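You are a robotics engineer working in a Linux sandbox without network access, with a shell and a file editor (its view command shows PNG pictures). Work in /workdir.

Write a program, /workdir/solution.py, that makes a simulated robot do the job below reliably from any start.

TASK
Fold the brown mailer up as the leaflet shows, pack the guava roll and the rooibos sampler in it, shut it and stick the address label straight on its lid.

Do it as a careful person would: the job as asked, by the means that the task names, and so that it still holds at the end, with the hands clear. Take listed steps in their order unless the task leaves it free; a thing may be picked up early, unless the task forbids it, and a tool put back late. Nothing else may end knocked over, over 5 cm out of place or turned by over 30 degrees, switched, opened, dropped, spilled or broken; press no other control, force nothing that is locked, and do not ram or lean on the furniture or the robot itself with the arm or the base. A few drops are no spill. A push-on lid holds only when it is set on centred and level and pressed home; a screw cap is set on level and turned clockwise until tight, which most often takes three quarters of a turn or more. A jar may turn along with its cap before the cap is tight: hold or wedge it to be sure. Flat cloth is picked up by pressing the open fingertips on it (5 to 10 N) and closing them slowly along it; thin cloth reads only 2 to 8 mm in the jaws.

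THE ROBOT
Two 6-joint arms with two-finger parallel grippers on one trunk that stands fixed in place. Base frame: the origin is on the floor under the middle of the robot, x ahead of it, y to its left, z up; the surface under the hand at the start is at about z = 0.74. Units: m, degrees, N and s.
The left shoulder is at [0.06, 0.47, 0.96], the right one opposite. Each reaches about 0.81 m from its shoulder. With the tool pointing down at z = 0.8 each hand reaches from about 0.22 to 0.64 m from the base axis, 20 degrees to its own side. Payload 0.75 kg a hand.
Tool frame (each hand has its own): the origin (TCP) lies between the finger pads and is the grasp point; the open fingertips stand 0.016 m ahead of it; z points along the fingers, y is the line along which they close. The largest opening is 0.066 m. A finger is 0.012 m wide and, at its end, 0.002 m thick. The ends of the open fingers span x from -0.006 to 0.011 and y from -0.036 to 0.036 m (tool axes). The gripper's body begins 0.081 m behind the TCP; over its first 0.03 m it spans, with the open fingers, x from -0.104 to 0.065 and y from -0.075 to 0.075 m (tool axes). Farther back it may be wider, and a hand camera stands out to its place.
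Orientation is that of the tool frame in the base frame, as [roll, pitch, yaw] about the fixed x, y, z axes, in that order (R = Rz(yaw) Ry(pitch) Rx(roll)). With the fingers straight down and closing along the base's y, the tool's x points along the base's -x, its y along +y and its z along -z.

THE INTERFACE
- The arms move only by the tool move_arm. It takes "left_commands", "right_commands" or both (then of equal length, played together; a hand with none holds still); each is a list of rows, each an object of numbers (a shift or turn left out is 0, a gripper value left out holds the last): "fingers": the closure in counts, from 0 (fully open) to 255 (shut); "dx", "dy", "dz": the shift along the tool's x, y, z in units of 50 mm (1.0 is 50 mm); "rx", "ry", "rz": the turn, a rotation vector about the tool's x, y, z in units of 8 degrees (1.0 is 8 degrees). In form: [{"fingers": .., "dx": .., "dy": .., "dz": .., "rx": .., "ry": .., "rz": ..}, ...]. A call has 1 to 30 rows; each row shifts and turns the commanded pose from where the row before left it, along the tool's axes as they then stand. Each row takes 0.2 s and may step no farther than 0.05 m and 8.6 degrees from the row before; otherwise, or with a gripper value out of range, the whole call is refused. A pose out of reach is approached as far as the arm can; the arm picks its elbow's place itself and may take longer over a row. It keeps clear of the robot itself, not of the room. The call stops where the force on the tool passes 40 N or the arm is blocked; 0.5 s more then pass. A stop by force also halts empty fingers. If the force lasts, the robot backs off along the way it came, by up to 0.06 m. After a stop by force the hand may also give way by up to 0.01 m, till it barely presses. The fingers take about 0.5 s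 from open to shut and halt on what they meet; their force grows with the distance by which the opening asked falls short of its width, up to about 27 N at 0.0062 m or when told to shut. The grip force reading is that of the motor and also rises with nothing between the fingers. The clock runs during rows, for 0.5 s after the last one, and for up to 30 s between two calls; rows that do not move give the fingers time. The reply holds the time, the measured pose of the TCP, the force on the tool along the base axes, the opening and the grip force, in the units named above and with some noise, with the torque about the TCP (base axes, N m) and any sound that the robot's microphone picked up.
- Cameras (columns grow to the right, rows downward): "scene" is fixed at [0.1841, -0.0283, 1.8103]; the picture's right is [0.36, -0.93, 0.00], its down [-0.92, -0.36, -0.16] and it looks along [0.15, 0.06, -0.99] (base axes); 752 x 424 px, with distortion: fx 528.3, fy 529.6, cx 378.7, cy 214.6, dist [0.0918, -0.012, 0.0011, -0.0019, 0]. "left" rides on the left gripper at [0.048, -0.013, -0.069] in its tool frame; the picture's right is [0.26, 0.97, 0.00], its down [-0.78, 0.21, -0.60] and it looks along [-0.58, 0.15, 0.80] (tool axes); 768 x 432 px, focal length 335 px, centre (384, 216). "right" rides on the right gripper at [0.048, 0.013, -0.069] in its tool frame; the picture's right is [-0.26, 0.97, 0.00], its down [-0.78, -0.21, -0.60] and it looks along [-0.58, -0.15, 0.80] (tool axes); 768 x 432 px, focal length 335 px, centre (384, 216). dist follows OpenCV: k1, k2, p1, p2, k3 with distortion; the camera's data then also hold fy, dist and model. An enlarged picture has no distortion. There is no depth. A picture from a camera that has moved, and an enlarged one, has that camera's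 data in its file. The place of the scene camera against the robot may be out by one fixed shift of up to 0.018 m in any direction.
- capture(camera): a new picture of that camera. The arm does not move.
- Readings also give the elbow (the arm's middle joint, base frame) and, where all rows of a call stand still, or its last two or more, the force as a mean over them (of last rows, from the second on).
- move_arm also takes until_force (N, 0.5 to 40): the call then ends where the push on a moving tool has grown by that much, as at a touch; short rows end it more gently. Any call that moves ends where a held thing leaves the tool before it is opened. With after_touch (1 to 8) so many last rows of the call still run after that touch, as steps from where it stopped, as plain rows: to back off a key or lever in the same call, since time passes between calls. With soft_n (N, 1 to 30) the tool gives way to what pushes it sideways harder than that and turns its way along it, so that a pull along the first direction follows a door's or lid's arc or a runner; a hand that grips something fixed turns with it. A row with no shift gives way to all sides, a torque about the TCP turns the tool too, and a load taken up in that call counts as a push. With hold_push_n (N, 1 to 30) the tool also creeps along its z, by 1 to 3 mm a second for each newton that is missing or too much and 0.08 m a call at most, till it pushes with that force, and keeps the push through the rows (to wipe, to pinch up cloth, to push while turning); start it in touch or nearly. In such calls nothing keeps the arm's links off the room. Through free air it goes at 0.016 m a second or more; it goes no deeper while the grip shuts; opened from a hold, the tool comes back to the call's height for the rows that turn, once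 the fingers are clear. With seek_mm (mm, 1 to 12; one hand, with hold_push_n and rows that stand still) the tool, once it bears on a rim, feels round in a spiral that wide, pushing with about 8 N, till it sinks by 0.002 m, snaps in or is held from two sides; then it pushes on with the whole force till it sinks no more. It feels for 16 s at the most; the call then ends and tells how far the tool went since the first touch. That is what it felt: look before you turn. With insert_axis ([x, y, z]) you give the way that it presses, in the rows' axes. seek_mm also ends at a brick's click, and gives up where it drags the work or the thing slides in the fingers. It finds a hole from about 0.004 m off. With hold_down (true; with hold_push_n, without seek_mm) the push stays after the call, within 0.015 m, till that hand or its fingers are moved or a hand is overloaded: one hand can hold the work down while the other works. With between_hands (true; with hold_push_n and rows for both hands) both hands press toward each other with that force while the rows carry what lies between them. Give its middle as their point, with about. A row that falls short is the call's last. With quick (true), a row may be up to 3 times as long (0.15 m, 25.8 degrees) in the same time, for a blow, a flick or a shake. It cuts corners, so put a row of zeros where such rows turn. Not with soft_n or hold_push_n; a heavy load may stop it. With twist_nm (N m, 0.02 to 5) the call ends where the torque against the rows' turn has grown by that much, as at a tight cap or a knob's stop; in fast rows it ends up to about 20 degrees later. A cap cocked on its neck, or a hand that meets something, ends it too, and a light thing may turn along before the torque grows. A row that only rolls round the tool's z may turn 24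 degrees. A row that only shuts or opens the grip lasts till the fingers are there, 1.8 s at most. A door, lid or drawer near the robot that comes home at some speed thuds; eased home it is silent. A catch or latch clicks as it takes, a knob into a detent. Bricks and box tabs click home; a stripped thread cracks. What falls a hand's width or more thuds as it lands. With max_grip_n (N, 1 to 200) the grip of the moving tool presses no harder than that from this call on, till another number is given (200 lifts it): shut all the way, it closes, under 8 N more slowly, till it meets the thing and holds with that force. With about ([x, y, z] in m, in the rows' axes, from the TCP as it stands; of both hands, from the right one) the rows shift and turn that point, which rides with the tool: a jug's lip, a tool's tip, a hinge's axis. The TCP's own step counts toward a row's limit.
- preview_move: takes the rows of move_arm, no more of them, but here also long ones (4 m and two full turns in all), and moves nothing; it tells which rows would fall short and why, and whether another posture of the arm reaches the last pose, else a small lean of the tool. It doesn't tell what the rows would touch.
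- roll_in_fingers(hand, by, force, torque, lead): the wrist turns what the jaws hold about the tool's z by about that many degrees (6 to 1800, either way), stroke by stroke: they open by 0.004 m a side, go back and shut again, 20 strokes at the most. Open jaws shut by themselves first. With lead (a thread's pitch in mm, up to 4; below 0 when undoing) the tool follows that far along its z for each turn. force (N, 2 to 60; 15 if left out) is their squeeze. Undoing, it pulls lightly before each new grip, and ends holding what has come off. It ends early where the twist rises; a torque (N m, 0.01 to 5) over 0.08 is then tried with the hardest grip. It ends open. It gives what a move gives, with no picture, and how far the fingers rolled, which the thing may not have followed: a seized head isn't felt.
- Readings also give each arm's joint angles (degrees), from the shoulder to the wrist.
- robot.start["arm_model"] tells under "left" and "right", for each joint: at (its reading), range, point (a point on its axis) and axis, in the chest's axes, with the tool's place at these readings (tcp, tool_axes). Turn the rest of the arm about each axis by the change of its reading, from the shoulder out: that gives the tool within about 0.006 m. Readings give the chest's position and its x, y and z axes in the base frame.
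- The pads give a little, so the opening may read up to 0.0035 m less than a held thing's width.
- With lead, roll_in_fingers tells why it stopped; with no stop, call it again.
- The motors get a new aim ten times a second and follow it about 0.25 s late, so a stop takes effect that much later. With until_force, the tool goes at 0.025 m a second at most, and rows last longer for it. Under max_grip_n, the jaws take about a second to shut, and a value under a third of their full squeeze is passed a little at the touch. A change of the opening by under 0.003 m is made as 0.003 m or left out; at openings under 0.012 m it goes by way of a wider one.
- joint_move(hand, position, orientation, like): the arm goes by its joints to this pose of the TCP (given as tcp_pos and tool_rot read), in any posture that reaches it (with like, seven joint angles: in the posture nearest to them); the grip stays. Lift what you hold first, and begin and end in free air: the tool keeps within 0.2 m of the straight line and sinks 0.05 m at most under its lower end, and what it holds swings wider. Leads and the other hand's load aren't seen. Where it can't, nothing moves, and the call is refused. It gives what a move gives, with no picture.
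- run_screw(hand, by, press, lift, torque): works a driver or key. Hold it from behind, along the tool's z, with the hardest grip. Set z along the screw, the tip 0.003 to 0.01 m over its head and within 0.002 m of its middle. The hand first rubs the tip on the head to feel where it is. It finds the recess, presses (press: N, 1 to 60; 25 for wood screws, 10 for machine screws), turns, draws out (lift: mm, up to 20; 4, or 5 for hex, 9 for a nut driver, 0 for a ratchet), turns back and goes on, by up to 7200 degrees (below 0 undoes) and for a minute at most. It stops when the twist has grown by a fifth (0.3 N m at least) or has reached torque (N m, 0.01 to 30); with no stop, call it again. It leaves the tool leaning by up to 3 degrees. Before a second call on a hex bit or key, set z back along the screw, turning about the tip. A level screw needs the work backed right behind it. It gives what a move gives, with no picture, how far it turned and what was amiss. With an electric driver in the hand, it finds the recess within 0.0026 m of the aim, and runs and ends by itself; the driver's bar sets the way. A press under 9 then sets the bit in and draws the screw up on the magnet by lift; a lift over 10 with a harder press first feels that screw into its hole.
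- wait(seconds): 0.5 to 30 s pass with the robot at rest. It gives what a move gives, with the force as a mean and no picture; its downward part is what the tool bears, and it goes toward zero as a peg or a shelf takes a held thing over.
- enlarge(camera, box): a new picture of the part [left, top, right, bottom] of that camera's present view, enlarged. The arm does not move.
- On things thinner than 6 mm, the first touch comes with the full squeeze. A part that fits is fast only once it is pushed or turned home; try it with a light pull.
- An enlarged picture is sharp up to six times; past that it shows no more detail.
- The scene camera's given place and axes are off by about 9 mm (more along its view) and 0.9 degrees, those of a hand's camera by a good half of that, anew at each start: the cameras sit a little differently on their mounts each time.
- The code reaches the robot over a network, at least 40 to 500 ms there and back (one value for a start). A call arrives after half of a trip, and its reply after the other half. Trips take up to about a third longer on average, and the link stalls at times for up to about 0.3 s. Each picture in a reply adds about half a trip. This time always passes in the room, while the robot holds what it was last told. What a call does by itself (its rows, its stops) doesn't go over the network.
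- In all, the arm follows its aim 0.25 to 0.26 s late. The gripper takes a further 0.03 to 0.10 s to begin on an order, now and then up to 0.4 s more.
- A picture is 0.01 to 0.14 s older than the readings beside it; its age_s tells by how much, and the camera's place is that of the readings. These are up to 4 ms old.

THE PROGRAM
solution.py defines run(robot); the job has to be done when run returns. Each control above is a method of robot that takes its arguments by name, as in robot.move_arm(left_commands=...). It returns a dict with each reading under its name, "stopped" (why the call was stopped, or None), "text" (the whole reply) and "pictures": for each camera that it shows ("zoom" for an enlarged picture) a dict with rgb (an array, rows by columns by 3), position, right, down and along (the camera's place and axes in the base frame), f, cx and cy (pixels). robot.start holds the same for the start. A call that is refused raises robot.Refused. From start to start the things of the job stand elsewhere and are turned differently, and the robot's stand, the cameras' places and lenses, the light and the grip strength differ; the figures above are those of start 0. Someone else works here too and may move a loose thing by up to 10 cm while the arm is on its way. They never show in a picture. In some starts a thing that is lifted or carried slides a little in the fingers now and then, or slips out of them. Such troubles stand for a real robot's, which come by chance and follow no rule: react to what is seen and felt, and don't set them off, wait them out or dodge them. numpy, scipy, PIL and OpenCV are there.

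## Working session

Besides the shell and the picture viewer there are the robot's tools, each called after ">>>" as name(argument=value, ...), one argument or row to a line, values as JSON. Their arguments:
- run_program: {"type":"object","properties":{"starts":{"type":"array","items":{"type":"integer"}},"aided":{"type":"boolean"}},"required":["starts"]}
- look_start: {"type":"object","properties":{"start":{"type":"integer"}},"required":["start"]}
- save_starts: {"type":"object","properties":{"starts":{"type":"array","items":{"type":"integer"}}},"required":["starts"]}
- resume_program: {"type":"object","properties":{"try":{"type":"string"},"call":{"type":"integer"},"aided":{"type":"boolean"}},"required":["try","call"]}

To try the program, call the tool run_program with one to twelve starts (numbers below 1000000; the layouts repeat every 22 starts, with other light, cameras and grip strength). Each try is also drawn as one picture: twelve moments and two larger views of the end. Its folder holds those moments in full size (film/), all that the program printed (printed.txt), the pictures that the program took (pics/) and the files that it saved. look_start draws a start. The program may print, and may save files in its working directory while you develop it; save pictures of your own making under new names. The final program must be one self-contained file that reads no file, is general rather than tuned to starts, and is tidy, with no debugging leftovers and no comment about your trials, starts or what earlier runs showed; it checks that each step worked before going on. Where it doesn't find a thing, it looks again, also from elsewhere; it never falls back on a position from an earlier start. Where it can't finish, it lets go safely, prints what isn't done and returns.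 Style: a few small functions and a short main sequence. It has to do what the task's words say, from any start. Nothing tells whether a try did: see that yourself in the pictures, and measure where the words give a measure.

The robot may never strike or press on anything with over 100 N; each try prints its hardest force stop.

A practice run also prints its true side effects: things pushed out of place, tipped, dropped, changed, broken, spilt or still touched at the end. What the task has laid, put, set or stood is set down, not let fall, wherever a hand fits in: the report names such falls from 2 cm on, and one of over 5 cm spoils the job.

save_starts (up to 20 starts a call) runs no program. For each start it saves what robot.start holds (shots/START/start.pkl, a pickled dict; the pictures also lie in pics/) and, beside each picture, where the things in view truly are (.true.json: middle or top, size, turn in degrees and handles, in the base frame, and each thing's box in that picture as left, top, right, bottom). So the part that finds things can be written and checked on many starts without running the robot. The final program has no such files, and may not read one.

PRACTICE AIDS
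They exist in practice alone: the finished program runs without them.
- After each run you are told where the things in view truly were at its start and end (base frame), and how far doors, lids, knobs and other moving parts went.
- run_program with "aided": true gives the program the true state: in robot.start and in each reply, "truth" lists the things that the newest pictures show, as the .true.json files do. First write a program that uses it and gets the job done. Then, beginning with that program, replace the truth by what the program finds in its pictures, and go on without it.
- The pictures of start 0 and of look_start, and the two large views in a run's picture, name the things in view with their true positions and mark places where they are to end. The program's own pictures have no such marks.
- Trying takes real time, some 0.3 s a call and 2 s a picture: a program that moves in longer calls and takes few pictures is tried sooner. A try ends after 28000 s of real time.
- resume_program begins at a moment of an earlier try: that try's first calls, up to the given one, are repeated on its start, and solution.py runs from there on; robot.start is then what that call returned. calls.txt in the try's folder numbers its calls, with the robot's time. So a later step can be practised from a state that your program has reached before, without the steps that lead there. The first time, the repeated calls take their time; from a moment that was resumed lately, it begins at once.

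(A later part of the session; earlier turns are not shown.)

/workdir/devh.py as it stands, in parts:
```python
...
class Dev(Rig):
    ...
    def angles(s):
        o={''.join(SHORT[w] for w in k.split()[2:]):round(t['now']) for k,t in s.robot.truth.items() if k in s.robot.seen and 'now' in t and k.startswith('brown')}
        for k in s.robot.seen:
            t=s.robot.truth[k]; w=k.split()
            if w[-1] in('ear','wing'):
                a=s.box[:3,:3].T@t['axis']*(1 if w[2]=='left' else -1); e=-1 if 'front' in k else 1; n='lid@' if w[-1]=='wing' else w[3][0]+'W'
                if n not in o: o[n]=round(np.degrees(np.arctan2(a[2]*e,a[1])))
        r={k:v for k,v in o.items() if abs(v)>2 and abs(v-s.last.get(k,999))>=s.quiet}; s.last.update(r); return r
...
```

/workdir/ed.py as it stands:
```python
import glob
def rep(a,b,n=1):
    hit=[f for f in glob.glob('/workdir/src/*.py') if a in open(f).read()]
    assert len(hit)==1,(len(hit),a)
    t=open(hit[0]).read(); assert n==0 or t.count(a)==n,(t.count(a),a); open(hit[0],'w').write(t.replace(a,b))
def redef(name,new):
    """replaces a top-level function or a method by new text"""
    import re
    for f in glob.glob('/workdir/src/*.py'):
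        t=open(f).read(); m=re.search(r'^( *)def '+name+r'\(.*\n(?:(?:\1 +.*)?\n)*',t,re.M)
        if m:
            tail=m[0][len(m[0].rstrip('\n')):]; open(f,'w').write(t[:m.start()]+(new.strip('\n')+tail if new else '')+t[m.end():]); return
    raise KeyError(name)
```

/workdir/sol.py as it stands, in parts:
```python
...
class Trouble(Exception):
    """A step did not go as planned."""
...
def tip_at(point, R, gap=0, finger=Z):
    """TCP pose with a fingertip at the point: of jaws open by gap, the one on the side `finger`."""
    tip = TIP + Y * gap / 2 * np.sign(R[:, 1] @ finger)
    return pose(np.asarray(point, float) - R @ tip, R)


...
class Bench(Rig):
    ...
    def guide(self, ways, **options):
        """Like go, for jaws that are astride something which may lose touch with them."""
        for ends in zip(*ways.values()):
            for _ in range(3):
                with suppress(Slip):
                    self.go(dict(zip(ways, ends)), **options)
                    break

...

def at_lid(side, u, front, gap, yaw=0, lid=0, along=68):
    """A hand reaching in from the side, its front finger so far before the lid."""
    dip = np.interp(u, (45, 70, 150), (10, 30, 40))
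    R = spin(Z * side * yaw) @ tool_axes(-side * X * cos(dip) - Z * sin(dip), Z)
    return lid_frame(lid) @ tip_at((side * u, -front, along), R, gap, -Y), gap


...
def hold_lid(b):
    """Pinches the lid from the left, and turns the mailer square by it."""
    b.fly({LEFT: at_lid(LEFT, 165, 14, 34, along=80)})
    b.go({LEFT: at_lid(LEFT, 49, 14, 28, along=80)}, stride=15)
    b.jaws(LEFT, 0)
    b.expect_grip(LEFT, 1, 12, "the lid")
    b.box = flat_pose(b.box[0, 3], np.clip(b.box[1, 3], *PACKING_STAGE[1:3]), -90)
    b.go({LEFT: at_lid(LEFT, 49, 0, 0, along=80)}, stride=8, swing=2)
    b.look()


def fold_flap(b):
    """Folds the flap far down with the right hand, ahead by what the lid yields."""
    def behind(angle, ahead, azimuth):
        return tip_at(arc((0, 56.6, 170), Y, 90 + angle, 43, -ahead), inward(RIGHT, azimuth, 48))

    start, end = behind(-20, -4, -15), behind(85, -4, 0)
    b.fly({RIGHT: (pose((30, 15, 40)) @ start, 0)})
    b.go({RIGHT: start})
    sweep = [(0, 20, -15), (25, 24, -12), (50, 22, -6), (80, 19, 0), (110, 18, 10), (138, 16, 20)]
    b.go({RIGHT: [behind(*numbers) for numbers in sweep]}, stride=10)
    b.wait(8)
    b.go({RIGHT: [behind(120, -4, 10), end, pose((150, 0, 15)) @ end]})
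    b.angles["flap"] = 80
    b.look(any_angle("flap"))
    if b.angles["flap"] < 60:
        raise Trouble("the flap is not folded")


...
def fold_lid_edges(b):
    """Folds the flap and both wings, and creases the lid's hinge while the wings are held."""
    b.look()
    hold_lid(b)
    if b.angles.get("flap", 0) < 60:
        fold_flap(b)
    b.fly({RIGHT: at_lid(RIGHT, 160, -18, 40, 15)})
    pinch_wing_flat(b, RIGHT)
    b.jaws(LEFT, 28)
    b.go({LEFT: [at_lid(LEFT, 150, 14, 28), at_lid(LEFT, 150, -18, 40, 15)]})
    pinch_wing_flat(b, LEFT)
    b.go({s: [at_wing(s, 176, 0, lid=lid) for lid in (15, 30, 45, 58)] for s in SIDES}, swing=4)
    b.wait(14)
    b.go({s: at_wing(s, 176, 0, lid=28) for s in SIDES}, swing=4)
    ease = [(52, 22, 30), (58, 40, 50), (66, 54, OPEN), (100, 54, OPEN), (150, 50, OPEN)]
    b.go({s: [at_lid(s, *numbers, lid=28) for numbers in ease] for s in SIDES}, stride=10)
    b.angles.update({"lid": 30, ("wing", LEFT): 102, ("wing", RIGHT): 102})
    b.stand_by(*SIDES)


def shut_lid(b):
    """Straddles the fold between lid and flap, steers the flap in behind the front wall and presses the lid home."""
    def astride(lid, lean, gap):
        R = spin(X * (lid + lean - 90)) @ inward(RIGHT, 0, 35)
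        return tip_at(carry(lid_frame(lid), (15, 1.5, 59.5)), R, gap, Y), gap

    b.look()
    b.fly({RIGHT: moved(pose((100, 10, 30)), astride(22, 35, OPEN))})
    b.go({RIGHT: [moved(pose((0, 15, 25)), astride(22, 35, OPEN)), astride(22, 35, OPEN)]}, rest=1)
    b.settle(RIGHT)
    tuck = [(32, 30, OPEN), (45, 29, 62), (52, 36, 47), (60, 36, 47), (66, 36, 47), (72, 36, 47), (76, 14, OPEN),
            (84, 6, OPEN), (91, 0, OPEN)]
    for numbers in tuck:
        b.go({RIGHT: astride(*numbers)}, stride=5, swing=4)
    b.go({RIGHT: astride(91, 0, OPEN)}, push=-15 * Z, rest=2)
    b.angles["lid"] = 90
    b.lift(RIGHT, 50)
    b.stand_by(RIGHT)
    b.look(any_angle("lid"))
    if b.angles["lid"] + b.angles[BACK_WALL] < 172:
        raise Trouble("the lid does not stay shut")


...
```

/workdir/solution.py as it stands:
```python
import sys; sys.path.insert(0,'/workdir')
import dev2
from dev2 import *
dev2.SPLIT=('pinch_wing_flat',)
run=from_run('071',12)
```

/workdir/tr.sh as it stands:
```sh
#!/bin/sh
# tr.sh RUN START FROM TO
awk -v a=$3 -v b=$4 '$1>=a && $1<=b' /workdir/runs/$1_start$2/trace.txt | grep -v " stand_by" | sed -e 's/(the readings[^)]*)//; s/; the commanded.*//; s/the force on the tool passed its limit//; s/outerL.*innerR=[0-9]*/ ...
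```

```bash
cd /workdir; ./tr.sh 075 112 713 866 170 | sed 's/LWT.*LoW=90/ /' | grep -v let_go
```

```text
713 ## 12 fold the flap and the wings t=880 box (391,16,-89)
716 fold_l:1416 LOOK [-1.7 -3.6  0.1] 0.98 wallb=90 lid=-2 wallf=89 wingL=12  | LG=11   RWT=82 RbE=90 RfE=90 RiW=97 RoW=90
719 hold_l:1380 L(-164,60,138)e(1,-0,-2)F(-4,-11,2)g34.0 B(2,4,1,-0) 
721 hold_l:1381 L(-47,55,140)e(2,-2,-1)F(-6,-9,5)g27.9 B(2,4,1,-0) 
723 hold_l:1382 L(-45,55,140)e(4,-2,-1)F(-5,-11,4)g1.7 B(2,3,2,-0) LG=5 
725 hold_l:1385 L(-46,55,140)e(3,-1,-1)F(-5,-10,3)g1.7 B(2,3,2,0) 
728 hold_l:1386 LOOK [-1.1 -3.4  0.1] 0.97 wallb=89 lid=1 wallf=89 wingL=9  | LG=5   bW=90 fW=89
730 fold_f:1395 R(33,93,247)e(3,3,-2)F(11,-19,-4)g0.0 B(1,3,2,-1) 
732 fold_f:1396 R(1,73,210)e(1,-2,1)F(-2,2,4)g0.0 B(1,3,1,-1) 
734 fold_f:1398 R(-14,29,156)e(-14,-10,28)F(4,-7,18)g0.0 B(-2,3,10,2)t9 Lid=9 Tuck=117 
735 fold_f:1399 B(-2,3,10,2)t9 
737 fold_f:1400 R(148,12,193)e(-2,-2,1)F(-6,11,-3)g0.0 B(-1,5,2,0) Lid=0 Tuck=70 
740 fold_f:1402 LOOK [-1.5 -2.8  0.2] 0.97 wallb=89 lid=-0 wallf=91 wingL=3  flap=75 | LG=4   RWT=82 Tuck=70 bW=90
742 fold_l:1420 R(152,91,128)e(-2,-2,-0)F(5,-13,1)g40.1 B(2,3,1,-1) 
744 pinch_:1409 R(110,91,128)e(-2,-4,-1)F(6,-13,3)g40.1 B(2,3,1,-1) 
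746 pinch_:1410 R(114,67,128)e(-1,-0,-1)F(-6,17,-5)g50.3 B(1,-2,1,-4) RG=12 
748 pinch_:1410 R(104,52,128)e(1,0,-1)F(-3,15,-5)g59.8 B(0,-3,1,-5) RG=45 
750 pinch_:1410 R(86,46,127)e(-1,-1,-2)F(-4,14,-5)g62.9 B(0,-3,2,-5) RG=82 
752 pinch_:1410 R(72,44,127)e(-2,-2,-1)F(-5,12,-6)g57.8 B(1,-2,1,-4) RG=110 
754 pinch_:1410 R(59,41,128)e(-3,-2,-0)F(0,2,5)g41.8 B(2,-1,1,-3) RG=133 
756 pinch_:1410 R(45,44,129)e(-3,-3,0)F(6,-11,5)g23.8 B(2,-0,1,-2) RG=155 
758 pinch_:1410 R(42,50,129)e(-0,-2,0)F(12,-11,7)g7.1 B(-1,-0,2,-3) RG=172 
760 fold_l:1422 L(-45,55,139)e(0,-0,-2)F(-7,-7,4)g27.9 B(-3,-1,2,-3) 
762 fold_l:1423 L(-145,93,127)e(-0,-1,-2)F(-4,-14,2)g39.8 B(-6,-2,2,-3) 
764 pinch_:1409 L(-112,94,126)e(1,-0,-2)F(-5,-13,2)g39.8 B(-6,-2,2,-3) 
766 pinch_:1410 L(-114,68,128)e(1,1,-1)F(5,15,-6)g50.0 B(-7,-4,2,-2) LG=25 
768 pinch_:1410 L(-105,53,127)e(-2,1,-2)F(3,15,-5)g60.2 B(-6,-6,1,-1) LG=58 
770 pinch_:1410 L(-88,46,127)e(-2,-1,-2)F(4,14,-6)g63.2 B(-5,-4,1,-1) LG=88 
772 pinch_:1410 L(-74,44,127)e(0,-1,-2)F(4,13,-6)g58.1 B(-5,-3,2,-1) LG=114 
774 pinch_:1410 L(-62,41,128)e(-0,-2,-1)F(-1,3,3)g42.2 B(-4,-2,2,-2) LG=132 
776 pinch_:1410 L(-47,47,127)e(1,-0,-1)F(-7,-9,6)g24.1 B(-5,-2,2,-2) LG=158 
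778 pinch_:1410 L(-44,51,127)e(-2,-0,-1)F(-12,-11,8)g7.5 B(-1,-0,2,-1) LG=172 
780 fold_l:1425 L(-44,-1,93)e(-1,3,1)F(-5,4,7)g7.5 R(42,-2,95)e(-1,1,2)F(6,1,5)g7.1 B(1,6,1,-1) Lid=56 
781 fold_l:1426 B(1,6,1,-1) 
783 fold_l:1427 L(-44,22,118)e(-2,1,-0)F(-5,-3,-1)g7.5 R(41,21,119)e(-1,1,1)F(4,-2,-1)g7.1 B(-0,3,2,-1) Lid=27 
785 fold_l:1429 L(-148,9,111)e(2,-1,-1)F(5,8,-8)g66.0 R(145,8,112)e(-5,-2,-0)F(-6,7,-9)g66.0 B(-0,5,1,-2) LG=104 RG=104 
788 ## 13 shut the lid t=985 box (393,19,-89)
791 shut_l:1440 LOOK [-1.1 -3.6  0.1] 0.97 wallb=85 lid=33 wallf=89 wingL=102  flap=64 wingR=97 | LG=104   RG=104 RWT=82 RfE=90 RiW=97 RoW=90
793 shut_l:1441 R(115,18,165)e(-0,-0,0)F(6,-13,0)g66.0 B(1,4,1,-0) 
795 shut_l:1442 R(13,7,135)e(-2,-1,1)F(-14,18,-1)g66.0 B(0,5,1,-0) Lid=30 Tuck=74 
797 shut_l:1447 R(15,-3,129)e(-0,-0,1)F(-13,17,-2)g66.0 B(0,5,1,-0) Lid=36 
799 shut_l:1447 R(14,-14,116)e(-1,-0,3)F(-11,13,-2)g63.2 B(0,6,1,-0) Lid=46 Tuck=78 
801 shut_l:1447 R(11,-15,105)e(-4,-2,6)F(-10,10,-1)g47.3 B(-2,11,1,-0) Lid=53 Tuck=97 
803 shut_l:1447 R(11,-19,96)e(-4,-2,7)F(-9,9,-2)g47.3 B(-2,13,1,-0) Lid=61 Tuck=94 
805 shut_l:1447 R(11,-23,87)e(-4,-3,6)F(-9,8,-3)g47.3 B(-2,14,1,-0) Lid=66 
807 shut_l:1447 R(10,-24,80)e(-5,-2,7)F(-8,7,-5)g47.3 B(-3,16,1,-0) Lid=71 Tuck=90 
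809 shut_l:1447 R(12,-32,84)e(-3,1,7)F(7,-7,4)g66.0 B(-1,13,1,-0) Tuck=69 
811 shut_l:1447 R(11,-34,74)e(-4,1,6)F(-2,3,6)g66.0 B(-1,12,1,-0) Lid=80 
813 shut_l:1447 R(11,-35,69)e(-4,1,9)F(1,2,9)g66.0 B(-1,12,1,-0) Lid=84 Tuck=60 
815 shut_l:1448 R(12,-35,66)e(-3,1,6)F(-6,6,16)g66.0 B(-1,12,1,-0) Tuck=52 
817 shut_l:1450 R(13,-37,114)e(-2,-1,4)F(-0,-1,-6)g66.0 B(2,8,1,-1) Lid=52 Tuck=57 
822 shut_l:1452 LOOK [-4.8 -4.3  0.3] 0.97 wallb=90 lid=50 wallf=90 wingL=104  flap=55 wingR=93 | LG=103   RG=103 RWT=82 RfE=90 RiW=97 RoW=90 Tu
822 !! Trying to shut the lid: the lid does not stay shut
833 shut_l:1440 LOOK [-1.5 -4.8  0.3] 0.95 wallb=91 lid=50 wallf=90 wingL=106  flap=56 wingR=91 | LG=103   RG=103 RWT=82 RfE=90 RiW=97 RoW=90 Tu
835 shut_l:1441 R(116,18,164)e(1,-0,-1)F(7,-14,-0)g66.0 B(2,5,1,-1) 
837 shut_l:1442 R(15,10,134)e(0,1,0)F(-16,19,-2)g66.0 B(2,5,1,-1) 
839 shut_l:1447 R(15,-3,128)e(0,-0,0)F(-13,16,-3)g66.0 B(2,5,1,-1) 
841 shut_l:1447 R(14,-15,115)e(-1,-1,3)F(-12,13,-4)g62.9 B(2,5,1,-1) 
843 shut_l:1447 R(12,-17,103)e(-3,-4,3)F(-12,10,-3)g47.9 B(0,17,1,0) Lid=63 Tuck=66 
845 shut_l:1447 R(12,-20,93)e(-3,-3,4)F(-10,10,-4)g47.6 B(-1,18,1,0) Lid=70 
847 shut_l:1447 R(12,-23,85)e(-3,-3,4)F(-11,8,-4)g47.6 B(-1,18,1,0) Lid=75 
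849 shut_l:1447 R(11,-26,77)e(-4,-5,4)F(-10,8,-4)g47.6 B(-1,18,1,0) Lid=78 
851 shut_l:1447 R(12,-34,82)e(-3,-0,5)F(7,-7,2)g66.0 B(0,16,1,0) Lid=75 
853 shut_l:1447 R(12,-36,73)e(-3,-1,5)F(-2,3,5)g66.0 B(0,16,1,0) Lid=82 
855 shut_l:1447 R(11,-36,68)e(-4,0,8)F(1,2,8)g65.6 B(-1,16,1,0) Lid=85 Tuck=60 
857 shut_l:1448 R(12,-36,66)e(-3,-1,6)F(-1,2,16)g66.0 B(-1,16,1,0) Tuck=50 
859 shut_l:1450 R(14,-39,115)e(-1,-3,4)F(0,-0,-6)g66.0 B(3,12,1,-1) Lid=53 Tuck=56 
864 shut_l:1452 LOOK [-1.6 -4.7  0.5] 0.94 wallb=89 lid=54 wallf=92 wingL=108  flap=53 wingR=93 | LG=103   RG=103 RWT=82 RfE=90 RiW=97 RoW=90 Tu
864 !! Trying to shut the lid: the lid does not stay shut
```

```bash
cd /workdir && python - <<'E'
from ed import *
rep(', along=80)',')',0)
rep('def at_lid(side, u, front, gap, yaw=0, lid=0, along=68):','def at_lid(side, u, front, gap, yaw=0, lid=0):')
rep('tip_at((side * u, -front, along), R, gap, -Y), gap','tip_at((side * u, -front, 68), R, gap, -Y), gap')
rep('''    tuck = [(32, 30, OPEN), (45, 29, 62), (52, 36, 47), (60, 36, 47), (66, 36, 47), (72, 36, 47), (76, 14, OPEN),
            (84, 6, OPEN), (91, 0, OPEN)]
    for numbers in tuck:
        b.go({RIGHT: astride(*numbers)}, stride=5, swing=4)
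''','''    tuck = [(32, 30, OPEN), (48, 29, 62), (53, 35, 48), (56, 38, 39), (65, 38, 39), (74, 38, 39), (78, 14, OPEN),
            (84, 6, OPEN), (91, 0, OPEN)]
    b.guide({RIGHT: [astride(*numbers) for numbers in tuck]}, stride=5, swing=4)
''')
rep('''    if b.angles["flap"] < 60:
        raise Trouble("the flap is not folded")''','''    if b.angles["flap"] < 68:
        raise Trouble("the flap is not folded")''')
rep('''    if b.angles.get("flap", 0) < 60:''','''    if b.angles.get("flap", 0) < 68:''')
E
sed -i "s/dev2.SPLIT=.*/dev2.SPLIT=('fold_flap',)/" solution.py
```

```text
(no output)
```

>>> resume_program(
  try="071_start112",
  call=713,
  aided=true,
)

```text
start 112: the program ran to its end; ended at 1091 s after 186 calls; force stops 0; side effects: none; picture: runs/076_start112/film.png
truly, at the start (base frame, m): brown mailer middle [0.355, -0.009, 0.741], turned -117.0 degrees; guava roll middle [0.417, 0.327, 0.748], turned 60.0 degrees; brown mailer inside top [0.359, -0.011, 0.743], turned -117.0 degrees; rooibos sampler middle [0.297, 0.241, 0.749], turned -104.0 degrees; address label middle [0.305, -0.417, 0.815], turned -74.0 degrees; brown mailer right outer wall middle [0.299, -0.119, 0.741], turned to -0.0 degrees (shut 90.0, open 0.0); brown mailer right front ear middle [0.227, -0.072, 0.741], turned to -0.0 degrees (shut 90.0, open 0.0); brown mailer right wall top middle [0.284, -0.148, 0.741], turned to 0.0 degrees (shut 90.0, open 0.0); brown mailer left front ear middle [0.333, 0.132, 0.741], turned to -0.0 degrees (shut 90.0, open 0.0); brown mailer right inner wall middle [0.269, -0.176, 0.741], turned to 0.0 degrees (shut 90.0, open 0.0); brown mailer left outer wall middle [0.412, 0.1, 0.741], turned to -0.0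 degrees (shut 90.0, open 0.0); brown mailer right back ear middle [0.378, -0.15, 0.741], turned to 0.0 degrees (shut 90.0, open 0.0); brown mailer front wall middle [0.279, 0.03, 0.741], turned to 0.0 degrees (shut 90.0, open 0.0); brown mailer left wall top middle [0.427, 0.129, 0.741], turned to 0.0 degrees (shut 90.0, open 0.0); brown mailer left inner wall middle [0.442, 0.158, 0.741], turned to 0.0 degrees (shut 90.0, open 0.0); brown mailer back wall middle [0.432, -0.049, 0.741], turned to -0.0 degrees (shut 90.0, open 0.0)
truly, at the end (base frame, m): brown mailer middle [0.409, 0.014, 0.741], turned -91.0 degrees; address label middle [0.41, 0.011, 0.801], turned -91.0 degrees; brown mailer right wall top middle [0.406, -0.076, 0.801], turned to 82.5 degrees (shut 90.0, open 0.0); brown mailer left wall top middle [0.411, 0.104, 0.801], turned to 85.7 degrees (shut 90.0, open 0.0); brown mailer right outer wall middle [0.406, -0.08, 0.771], turned to 89.6 degrees (shut 90.0, open 0.0); brown mailer left outer wall middle [0.411, 0.107, 0.771], turned to 89.5 degrees (shut 90.0, open 0.0); brown mailer left front ear middle [0.379, 0.105, 0.77], turned to 89.5 degrees (shut 90.0, open 0.0); brown mailer right front ear middle [0.375, -0.076, 0.77], turned to 89.5 degrees (shut 90.0, open 0.0); brown mailer right inner wall middle [0.407, -0.073, 0.772], turned to 96.7 degrees (shut 90.0, open 0.0); brown mailer left inner wall middle [0.411, 0.1, 0.772], turned to 93.6 degrees (shut 90.0, open 0.0); label feeder middle [0.345, -0.405, 0.777], turned -74.0 degrees; brown mailer right lid wing middle [0.407, -0.063, 0.778], turned to 103.2 degrees (shut 90.0, open 0.0); brown mailer left lid wing middle [0.411, 0.091, 0.778], turned to 103.2 degrees (shut 90.0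, open 0.0); brown mailer lid middle [0.409, 0.014, 0.799], turned to 90.9 degrees (shut 90.0, open 0.0); white plug middle [0.274, 0.466, 0.746], turned -179.0 degrees; brown mailer tuck flap middle [0.355, 0.015, 0.771], turned to 88.7 degrees (shut 90.0, open 0.0)
truly, parts that move: brown mailer right outer wall turns from 90 (shut) to 0 (open) degrees: -0 at the start, -0 to 89.6 on the way, 89.6 at the end; brown mailer right front ear turns from 90 (shut) to 0 (open) degrees: -0 at the start, -0 to 89.5 on the way, 89.5 at the end; brown mailer right wall top turns from 90 (shut) to 0 (open) degrees: 0 at the start, 0 to 82.5 on the way, 82.5 at the end; brown mailer left front ear turns from 90 (shut) to 0 (open) degrees: -0 at the start, -0 to 89.5 on the way, 89.5 at the end; brown mailer right inner wall turns from 90 (shut) to 0 (open) degrees: 0 at the start, 0 to 96.8 on the way, 96.7 at the end; brown mailer left outer wall turns from 90 (shut) to 0 (open) degrees: -0 at the start, -0 to 89.5 on the way, 89.5 at the end; brown mailer right back ear turns from 90 (shut) to 0 (open) degrees: 0 at the start, 0 to 89.5 on the way, 89.5 at the end; brown mailer front wall turns from 90 (shut) to 0 (open) degrees: 0 at the start, 0 to 89.5 on the way, 89.5 at the end
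DONE
```

```bash
cd /workdir; ./tr.sh 076 112 730 999 150 | sed 's/LWT.*LoW=90/ /' | grep -v "let_go\|pinch_\|dab"
```

```text
730 fold_f:1395 R(33,93,247)e(3,3,-2)F(11,-18,-4)g0.0 B(1,3,2,0) 
732 fold_f:1396 R(0,74,210)e(0,-1,1)F(-0,2,4)g0.0 B(1,3,2,-1) 
734 fold_f:1398 R(3,42,211)e(3,6,-2)F(-13,19,-1)g0.0 B(0,-1,2,-3) Tuck=11 
736 fold_f:1398 R(3,25,207)e(3,9,8)F(-11,18,1)g0.0 B(1,-2,1,-4) Lid=4 Tuck=28 
738 fold_f:1398 R(1,16,195)e(1,6,14)F(-7,13,3)g0.0 B(1,-2,1,-4) Tuck=51 
740 fold_f:1398 R(-3,9,175)e(-3,-2,16)F(-8,9,3)g0.0 B(1,-1,1,-3) Tuck=88 
742 fold_f:1398 R(-5,17,146)e(-5,-6,8)F(-1,-0,6)g0.0 B(1,1,1,-2) Lid=0 Tuck=129 
744 fold_f:1398 R(-9,31,140)e(-9,-9,12)F(2,-4,10)g0.0 B(-2,8,2,1) Tuck=139 
745 fold_f:1399 B(-2,9,2,1) 
747 fold_f:1400 R(-4,17,156)e(-4,-1,4)F(-1,-1,-6)g0.0 B(-1,7,2,0) Tuck=114 
749 fold_f:1400 R(-2,13,181)e(-2,-1,3)F(9,-10,1)g0.0 B(-1,6,1,0) Tuck=84 
751 fold_f:1400 R(147,11,192)e(-3,-3,-1)F(-7,11,-4)g0.0 B(-1,5,1,0) 
754 fold_f:1402 LOOK [-1.4 -2.7  0.6] 0.98 wallb=89 lid=0 wallf=91 wingL=3  flap=84 | LG=5   RWT=82 Tuck=83 bW=90
756 fold_l:1420 R(151,92,127)e(-4,-2,-2)F(4,-12,3)g40.1 B(2,3,1,0) 
762 fold_l:1422 L(-49,59,129)e(-3,3,0)F(-7,0,2)g27.9 B(-8,5,2,-3) 
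764 fold_l:1423 L(-145,92,127)e(-0,-2,-1)F(-3,-14,1)g39.4 B(-11,1,2,-2) LG=8 
770 fold_l:1425 L(-49,5,94)e(-7,8,1)F(-10,5,5)g7.1 R(47,5,95)e(4,9,3)F(13,1,7)g6.5 B(-3,13,1,0) Lid=56 
771 fold_l:1426 B(-3,13,1,0) 
773 fold_l:1427 L(-49,28,119)e(-6,7,0)F(-13,-4,-0)g7.1 R(47,28,120)e(5,8,1)F(9,-1,-1)g6.5 B(-2,11,1,0) Lid=28 
775 fold_l:1429 L(-147,8,112)e(3,-2,-0)F(5,8,-8)g66.0 R(147,8,113)e(-3,-2,1)F(-5,8,-8)g66.0 B(-2,11,1,0) LG=104 RG=104 
778 ## 13 shut the lid t=978 box (392,18,-90)
781 shut_l:1440 LOOK [-2.  -3.8  0. ] 0.98 wallb=87 lid=31 wallf=89 wingL=100  flap=77 wingR=101 | LG=104   RG=104 RW
783 shut_l:1441 R(117,18,164)e(2,-0,0)F(7,-14,1)g66.0 B(2,4,1,-0) 
785 shut_l:1442 R(14,10,135)e(-1,2,1)F(-11,13,-3)g66.0 B(2,4,1,-0) 
787 guide:756 R(16,-2,128)e(1,1,0)F(-13,16,-4)g66.0 B(2,3,1,-1) Lid=33 
789 guide:756 R(15,-16,112)e(0,1,3)F(-10,12,-2)g63.2 B(2,3,1,-1) Lid=46 Tuck=88 
791 guide:756 R(12,-17,104)e(-3,-3,6)F(-11,10,-1)g48.6 B(1,5,1,-1) Lid=52 Tuck=106 
793 guide:756 R(11,-14,103)e(-4,-2,9)F(-8,8,-1)g38.4 B(0,10,1,-1) Tuck=116 
795 guide:756 R(11,-18,91)e(-4,-2,8)F(-8,7,-2)g38.1 B(0,12,1,-1) Lid=63 
797 guide:756 R(11,-21,80)e(-4,-3,9)F(-5,6,-2)g38.1 B(-1,13,1,-1) Lid=71 
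799 guide:756 R(12,-32,81)e(-3,2,7)F(8,-6,4)g66.0 B(0,11,1,-1) Tuck=102 
801 guide:756 R(12,-34,76)e(-3,1,8)F(8,-8,5)g66.0 B(1,10,1,-1) Lid=79 Tuck=99 
803 guide:756 R(12,-35,68)e(-3,1,8)F(-1,3,7)g66.0 B(1,10,1,-1) Lid=85 Tuck=94 
805 shut_l:1447 R(14,-37,61)e(-1,-1,1)F(-2,2,15)g66.0 B(2,9,1,-1) Lid=91 Tuck=89 
807 shut_l:1449 R(14,-38,114)e(-1,-2,3)F(-0,-1,-7)g66.0 B(4,8,1,-1) 
812 shut_l:1451 LOOK [-0.2 -4.1  0.5] 1.0 wallb=90 lid=91 wallf=89 wingL=100  flap=85 wingR=101 | LG=103   RG=103 RWT
812 ## 14 stick the label on t=1003 box (403,18,-91)
815 stick_:1530 LOOK [-0.1 -4.1  0.5] 0.99 wallb=90 lid=91 wallf=89 wingL=100  flap=85 wingR=101 | LG=103   RG=103 RWT=82 Ri
817 find:896 R(421,-157,267)e(-0,-1,-3)F(-4,7,4)g66.0 B(0,4,1,-0) 
819 find:897 SPOT addre True (307,-415,-73) true (305,-417,75,-74,0)
821 peel_l:1490 R(473,-94,141)e(-4,-5,-4)F(-1,0,5)g66.0 B(0,4,1,-0) 
822 peel_l:1491 SPOT addre True (306,-415,-73) true (305,-417,75,-74,0)
824 peel_l:1494 R(439,-109,84)e(-2,-1,-1)F(0,1,6)g59.8 B(0,4,1,-0) 
826 peel_l:1497 R(443,-113,85)e(1,2,0)F(-2,9,-0)g0.0 B(0,4,1,-0) 
828 peel_l:1498 R(433,-85,161)e(-0,0,1)F(1,1,-8)g0.0 B(0,4,1,-0) 
831 label_:1510 R(3,-18,134)e(3,2,-1)F(14,-3,3)g0.0 B(0,4,1,-0) 
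833 label_:1512 L(-110,24,189)e(-0,-1,-1)F(-13,-13,-5)g66.0 B(0,4,1,-0) 
835 label_:1513 R(-1,-18,125)e(-1,2,-0)F(9,-2,3)g0.0 B(0,4,1,-0) 
837 SLIP [-0.6  1.5 -1.9] true (1,3,113,-2,32)
839 stick_:1534 R(1,-19,67)e(1,3,0)F(9,-3,4)g0.0 B(0,4,1,-0) 
841 label_:1503 SPOT addre True (407,16,-91) true (409,15,69,-91,2)
843 stick_:1536 L(-41,30,109)e(-1,-0,-1)F(2,3,4)g0.0 B(0,4,1,-0) 
857 stick_:1538 R(2,-14,75)e(1,5,1)F(-8,2,-8)g16.0 B(1,4,1,-0) 
859 guide:756 R(3,-40,77)e(2,3,-1)F(-13,4,-8)g16.0 B(1,4,1,-0) 
861 guide:756 R(3,-57,92)e(3,3,-1)F(-13,3,-7)g16.0 B(1,4,1,-0) 
863 stick_:1540 R(1,-59,162)e(1,1,-1)F(-1,1,-6)g16.0 B(1,4,1,-0) 
868 stick_:1542 LOOK [-0.5 -3.5  0.3] 0.96 wallb=91 lid=92 wallf=89 wingL=100  flap=84 wingR=101 | LG=103   RG=103 RWT=82 Ri
897 stick_:1545 LOOK [-0.9 -4.1  0.5] 1.0 wallb=90 lid=91 wallf=89 wingL=100  flap=85 wingR=101 | LG=103   RG=103 RWT=82 RiW
899 label_:1503 SPOT addre True (407,11,-91) true (410,11,61,-91,2)
```

```bash
cd /workdir && ls && cat stub.py && wc -l src/*.py && df -h . | tail -1
```

```text
__pycache__
an1.py
an2.py
build.py
cal21.pkl
calib1.py
calib2.py
calib3.py
check.py
ck
d.sh
dev.py
dev2.py
devh.py
dry.py
dry2.py
ed.py
lab.py
model.py
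mont.py
old
ops.py
opt.py
pics
plot.py
runs
shots
sol.py
solution.py
solution_backup.py
src
start0
stub.py
summ.py
tr.sh
v
import sys; sys.path.insert(0,'/workdir')
from dev2 import *
run=runner()
  144 src/a_geometry.py
  207 src/b_arms.py
   59 src/c_mailer.py
  215 src/d_seeing.py
   57 src/e_calibration.py
  227 src/f_bench.py
  366 src/g_folding.py
  164 src/h_packing.py
   92 src/i_label.py
   54 src/z_main.py
 1585 total
/dev/vda        252G  5.0G   77G   7% /
```

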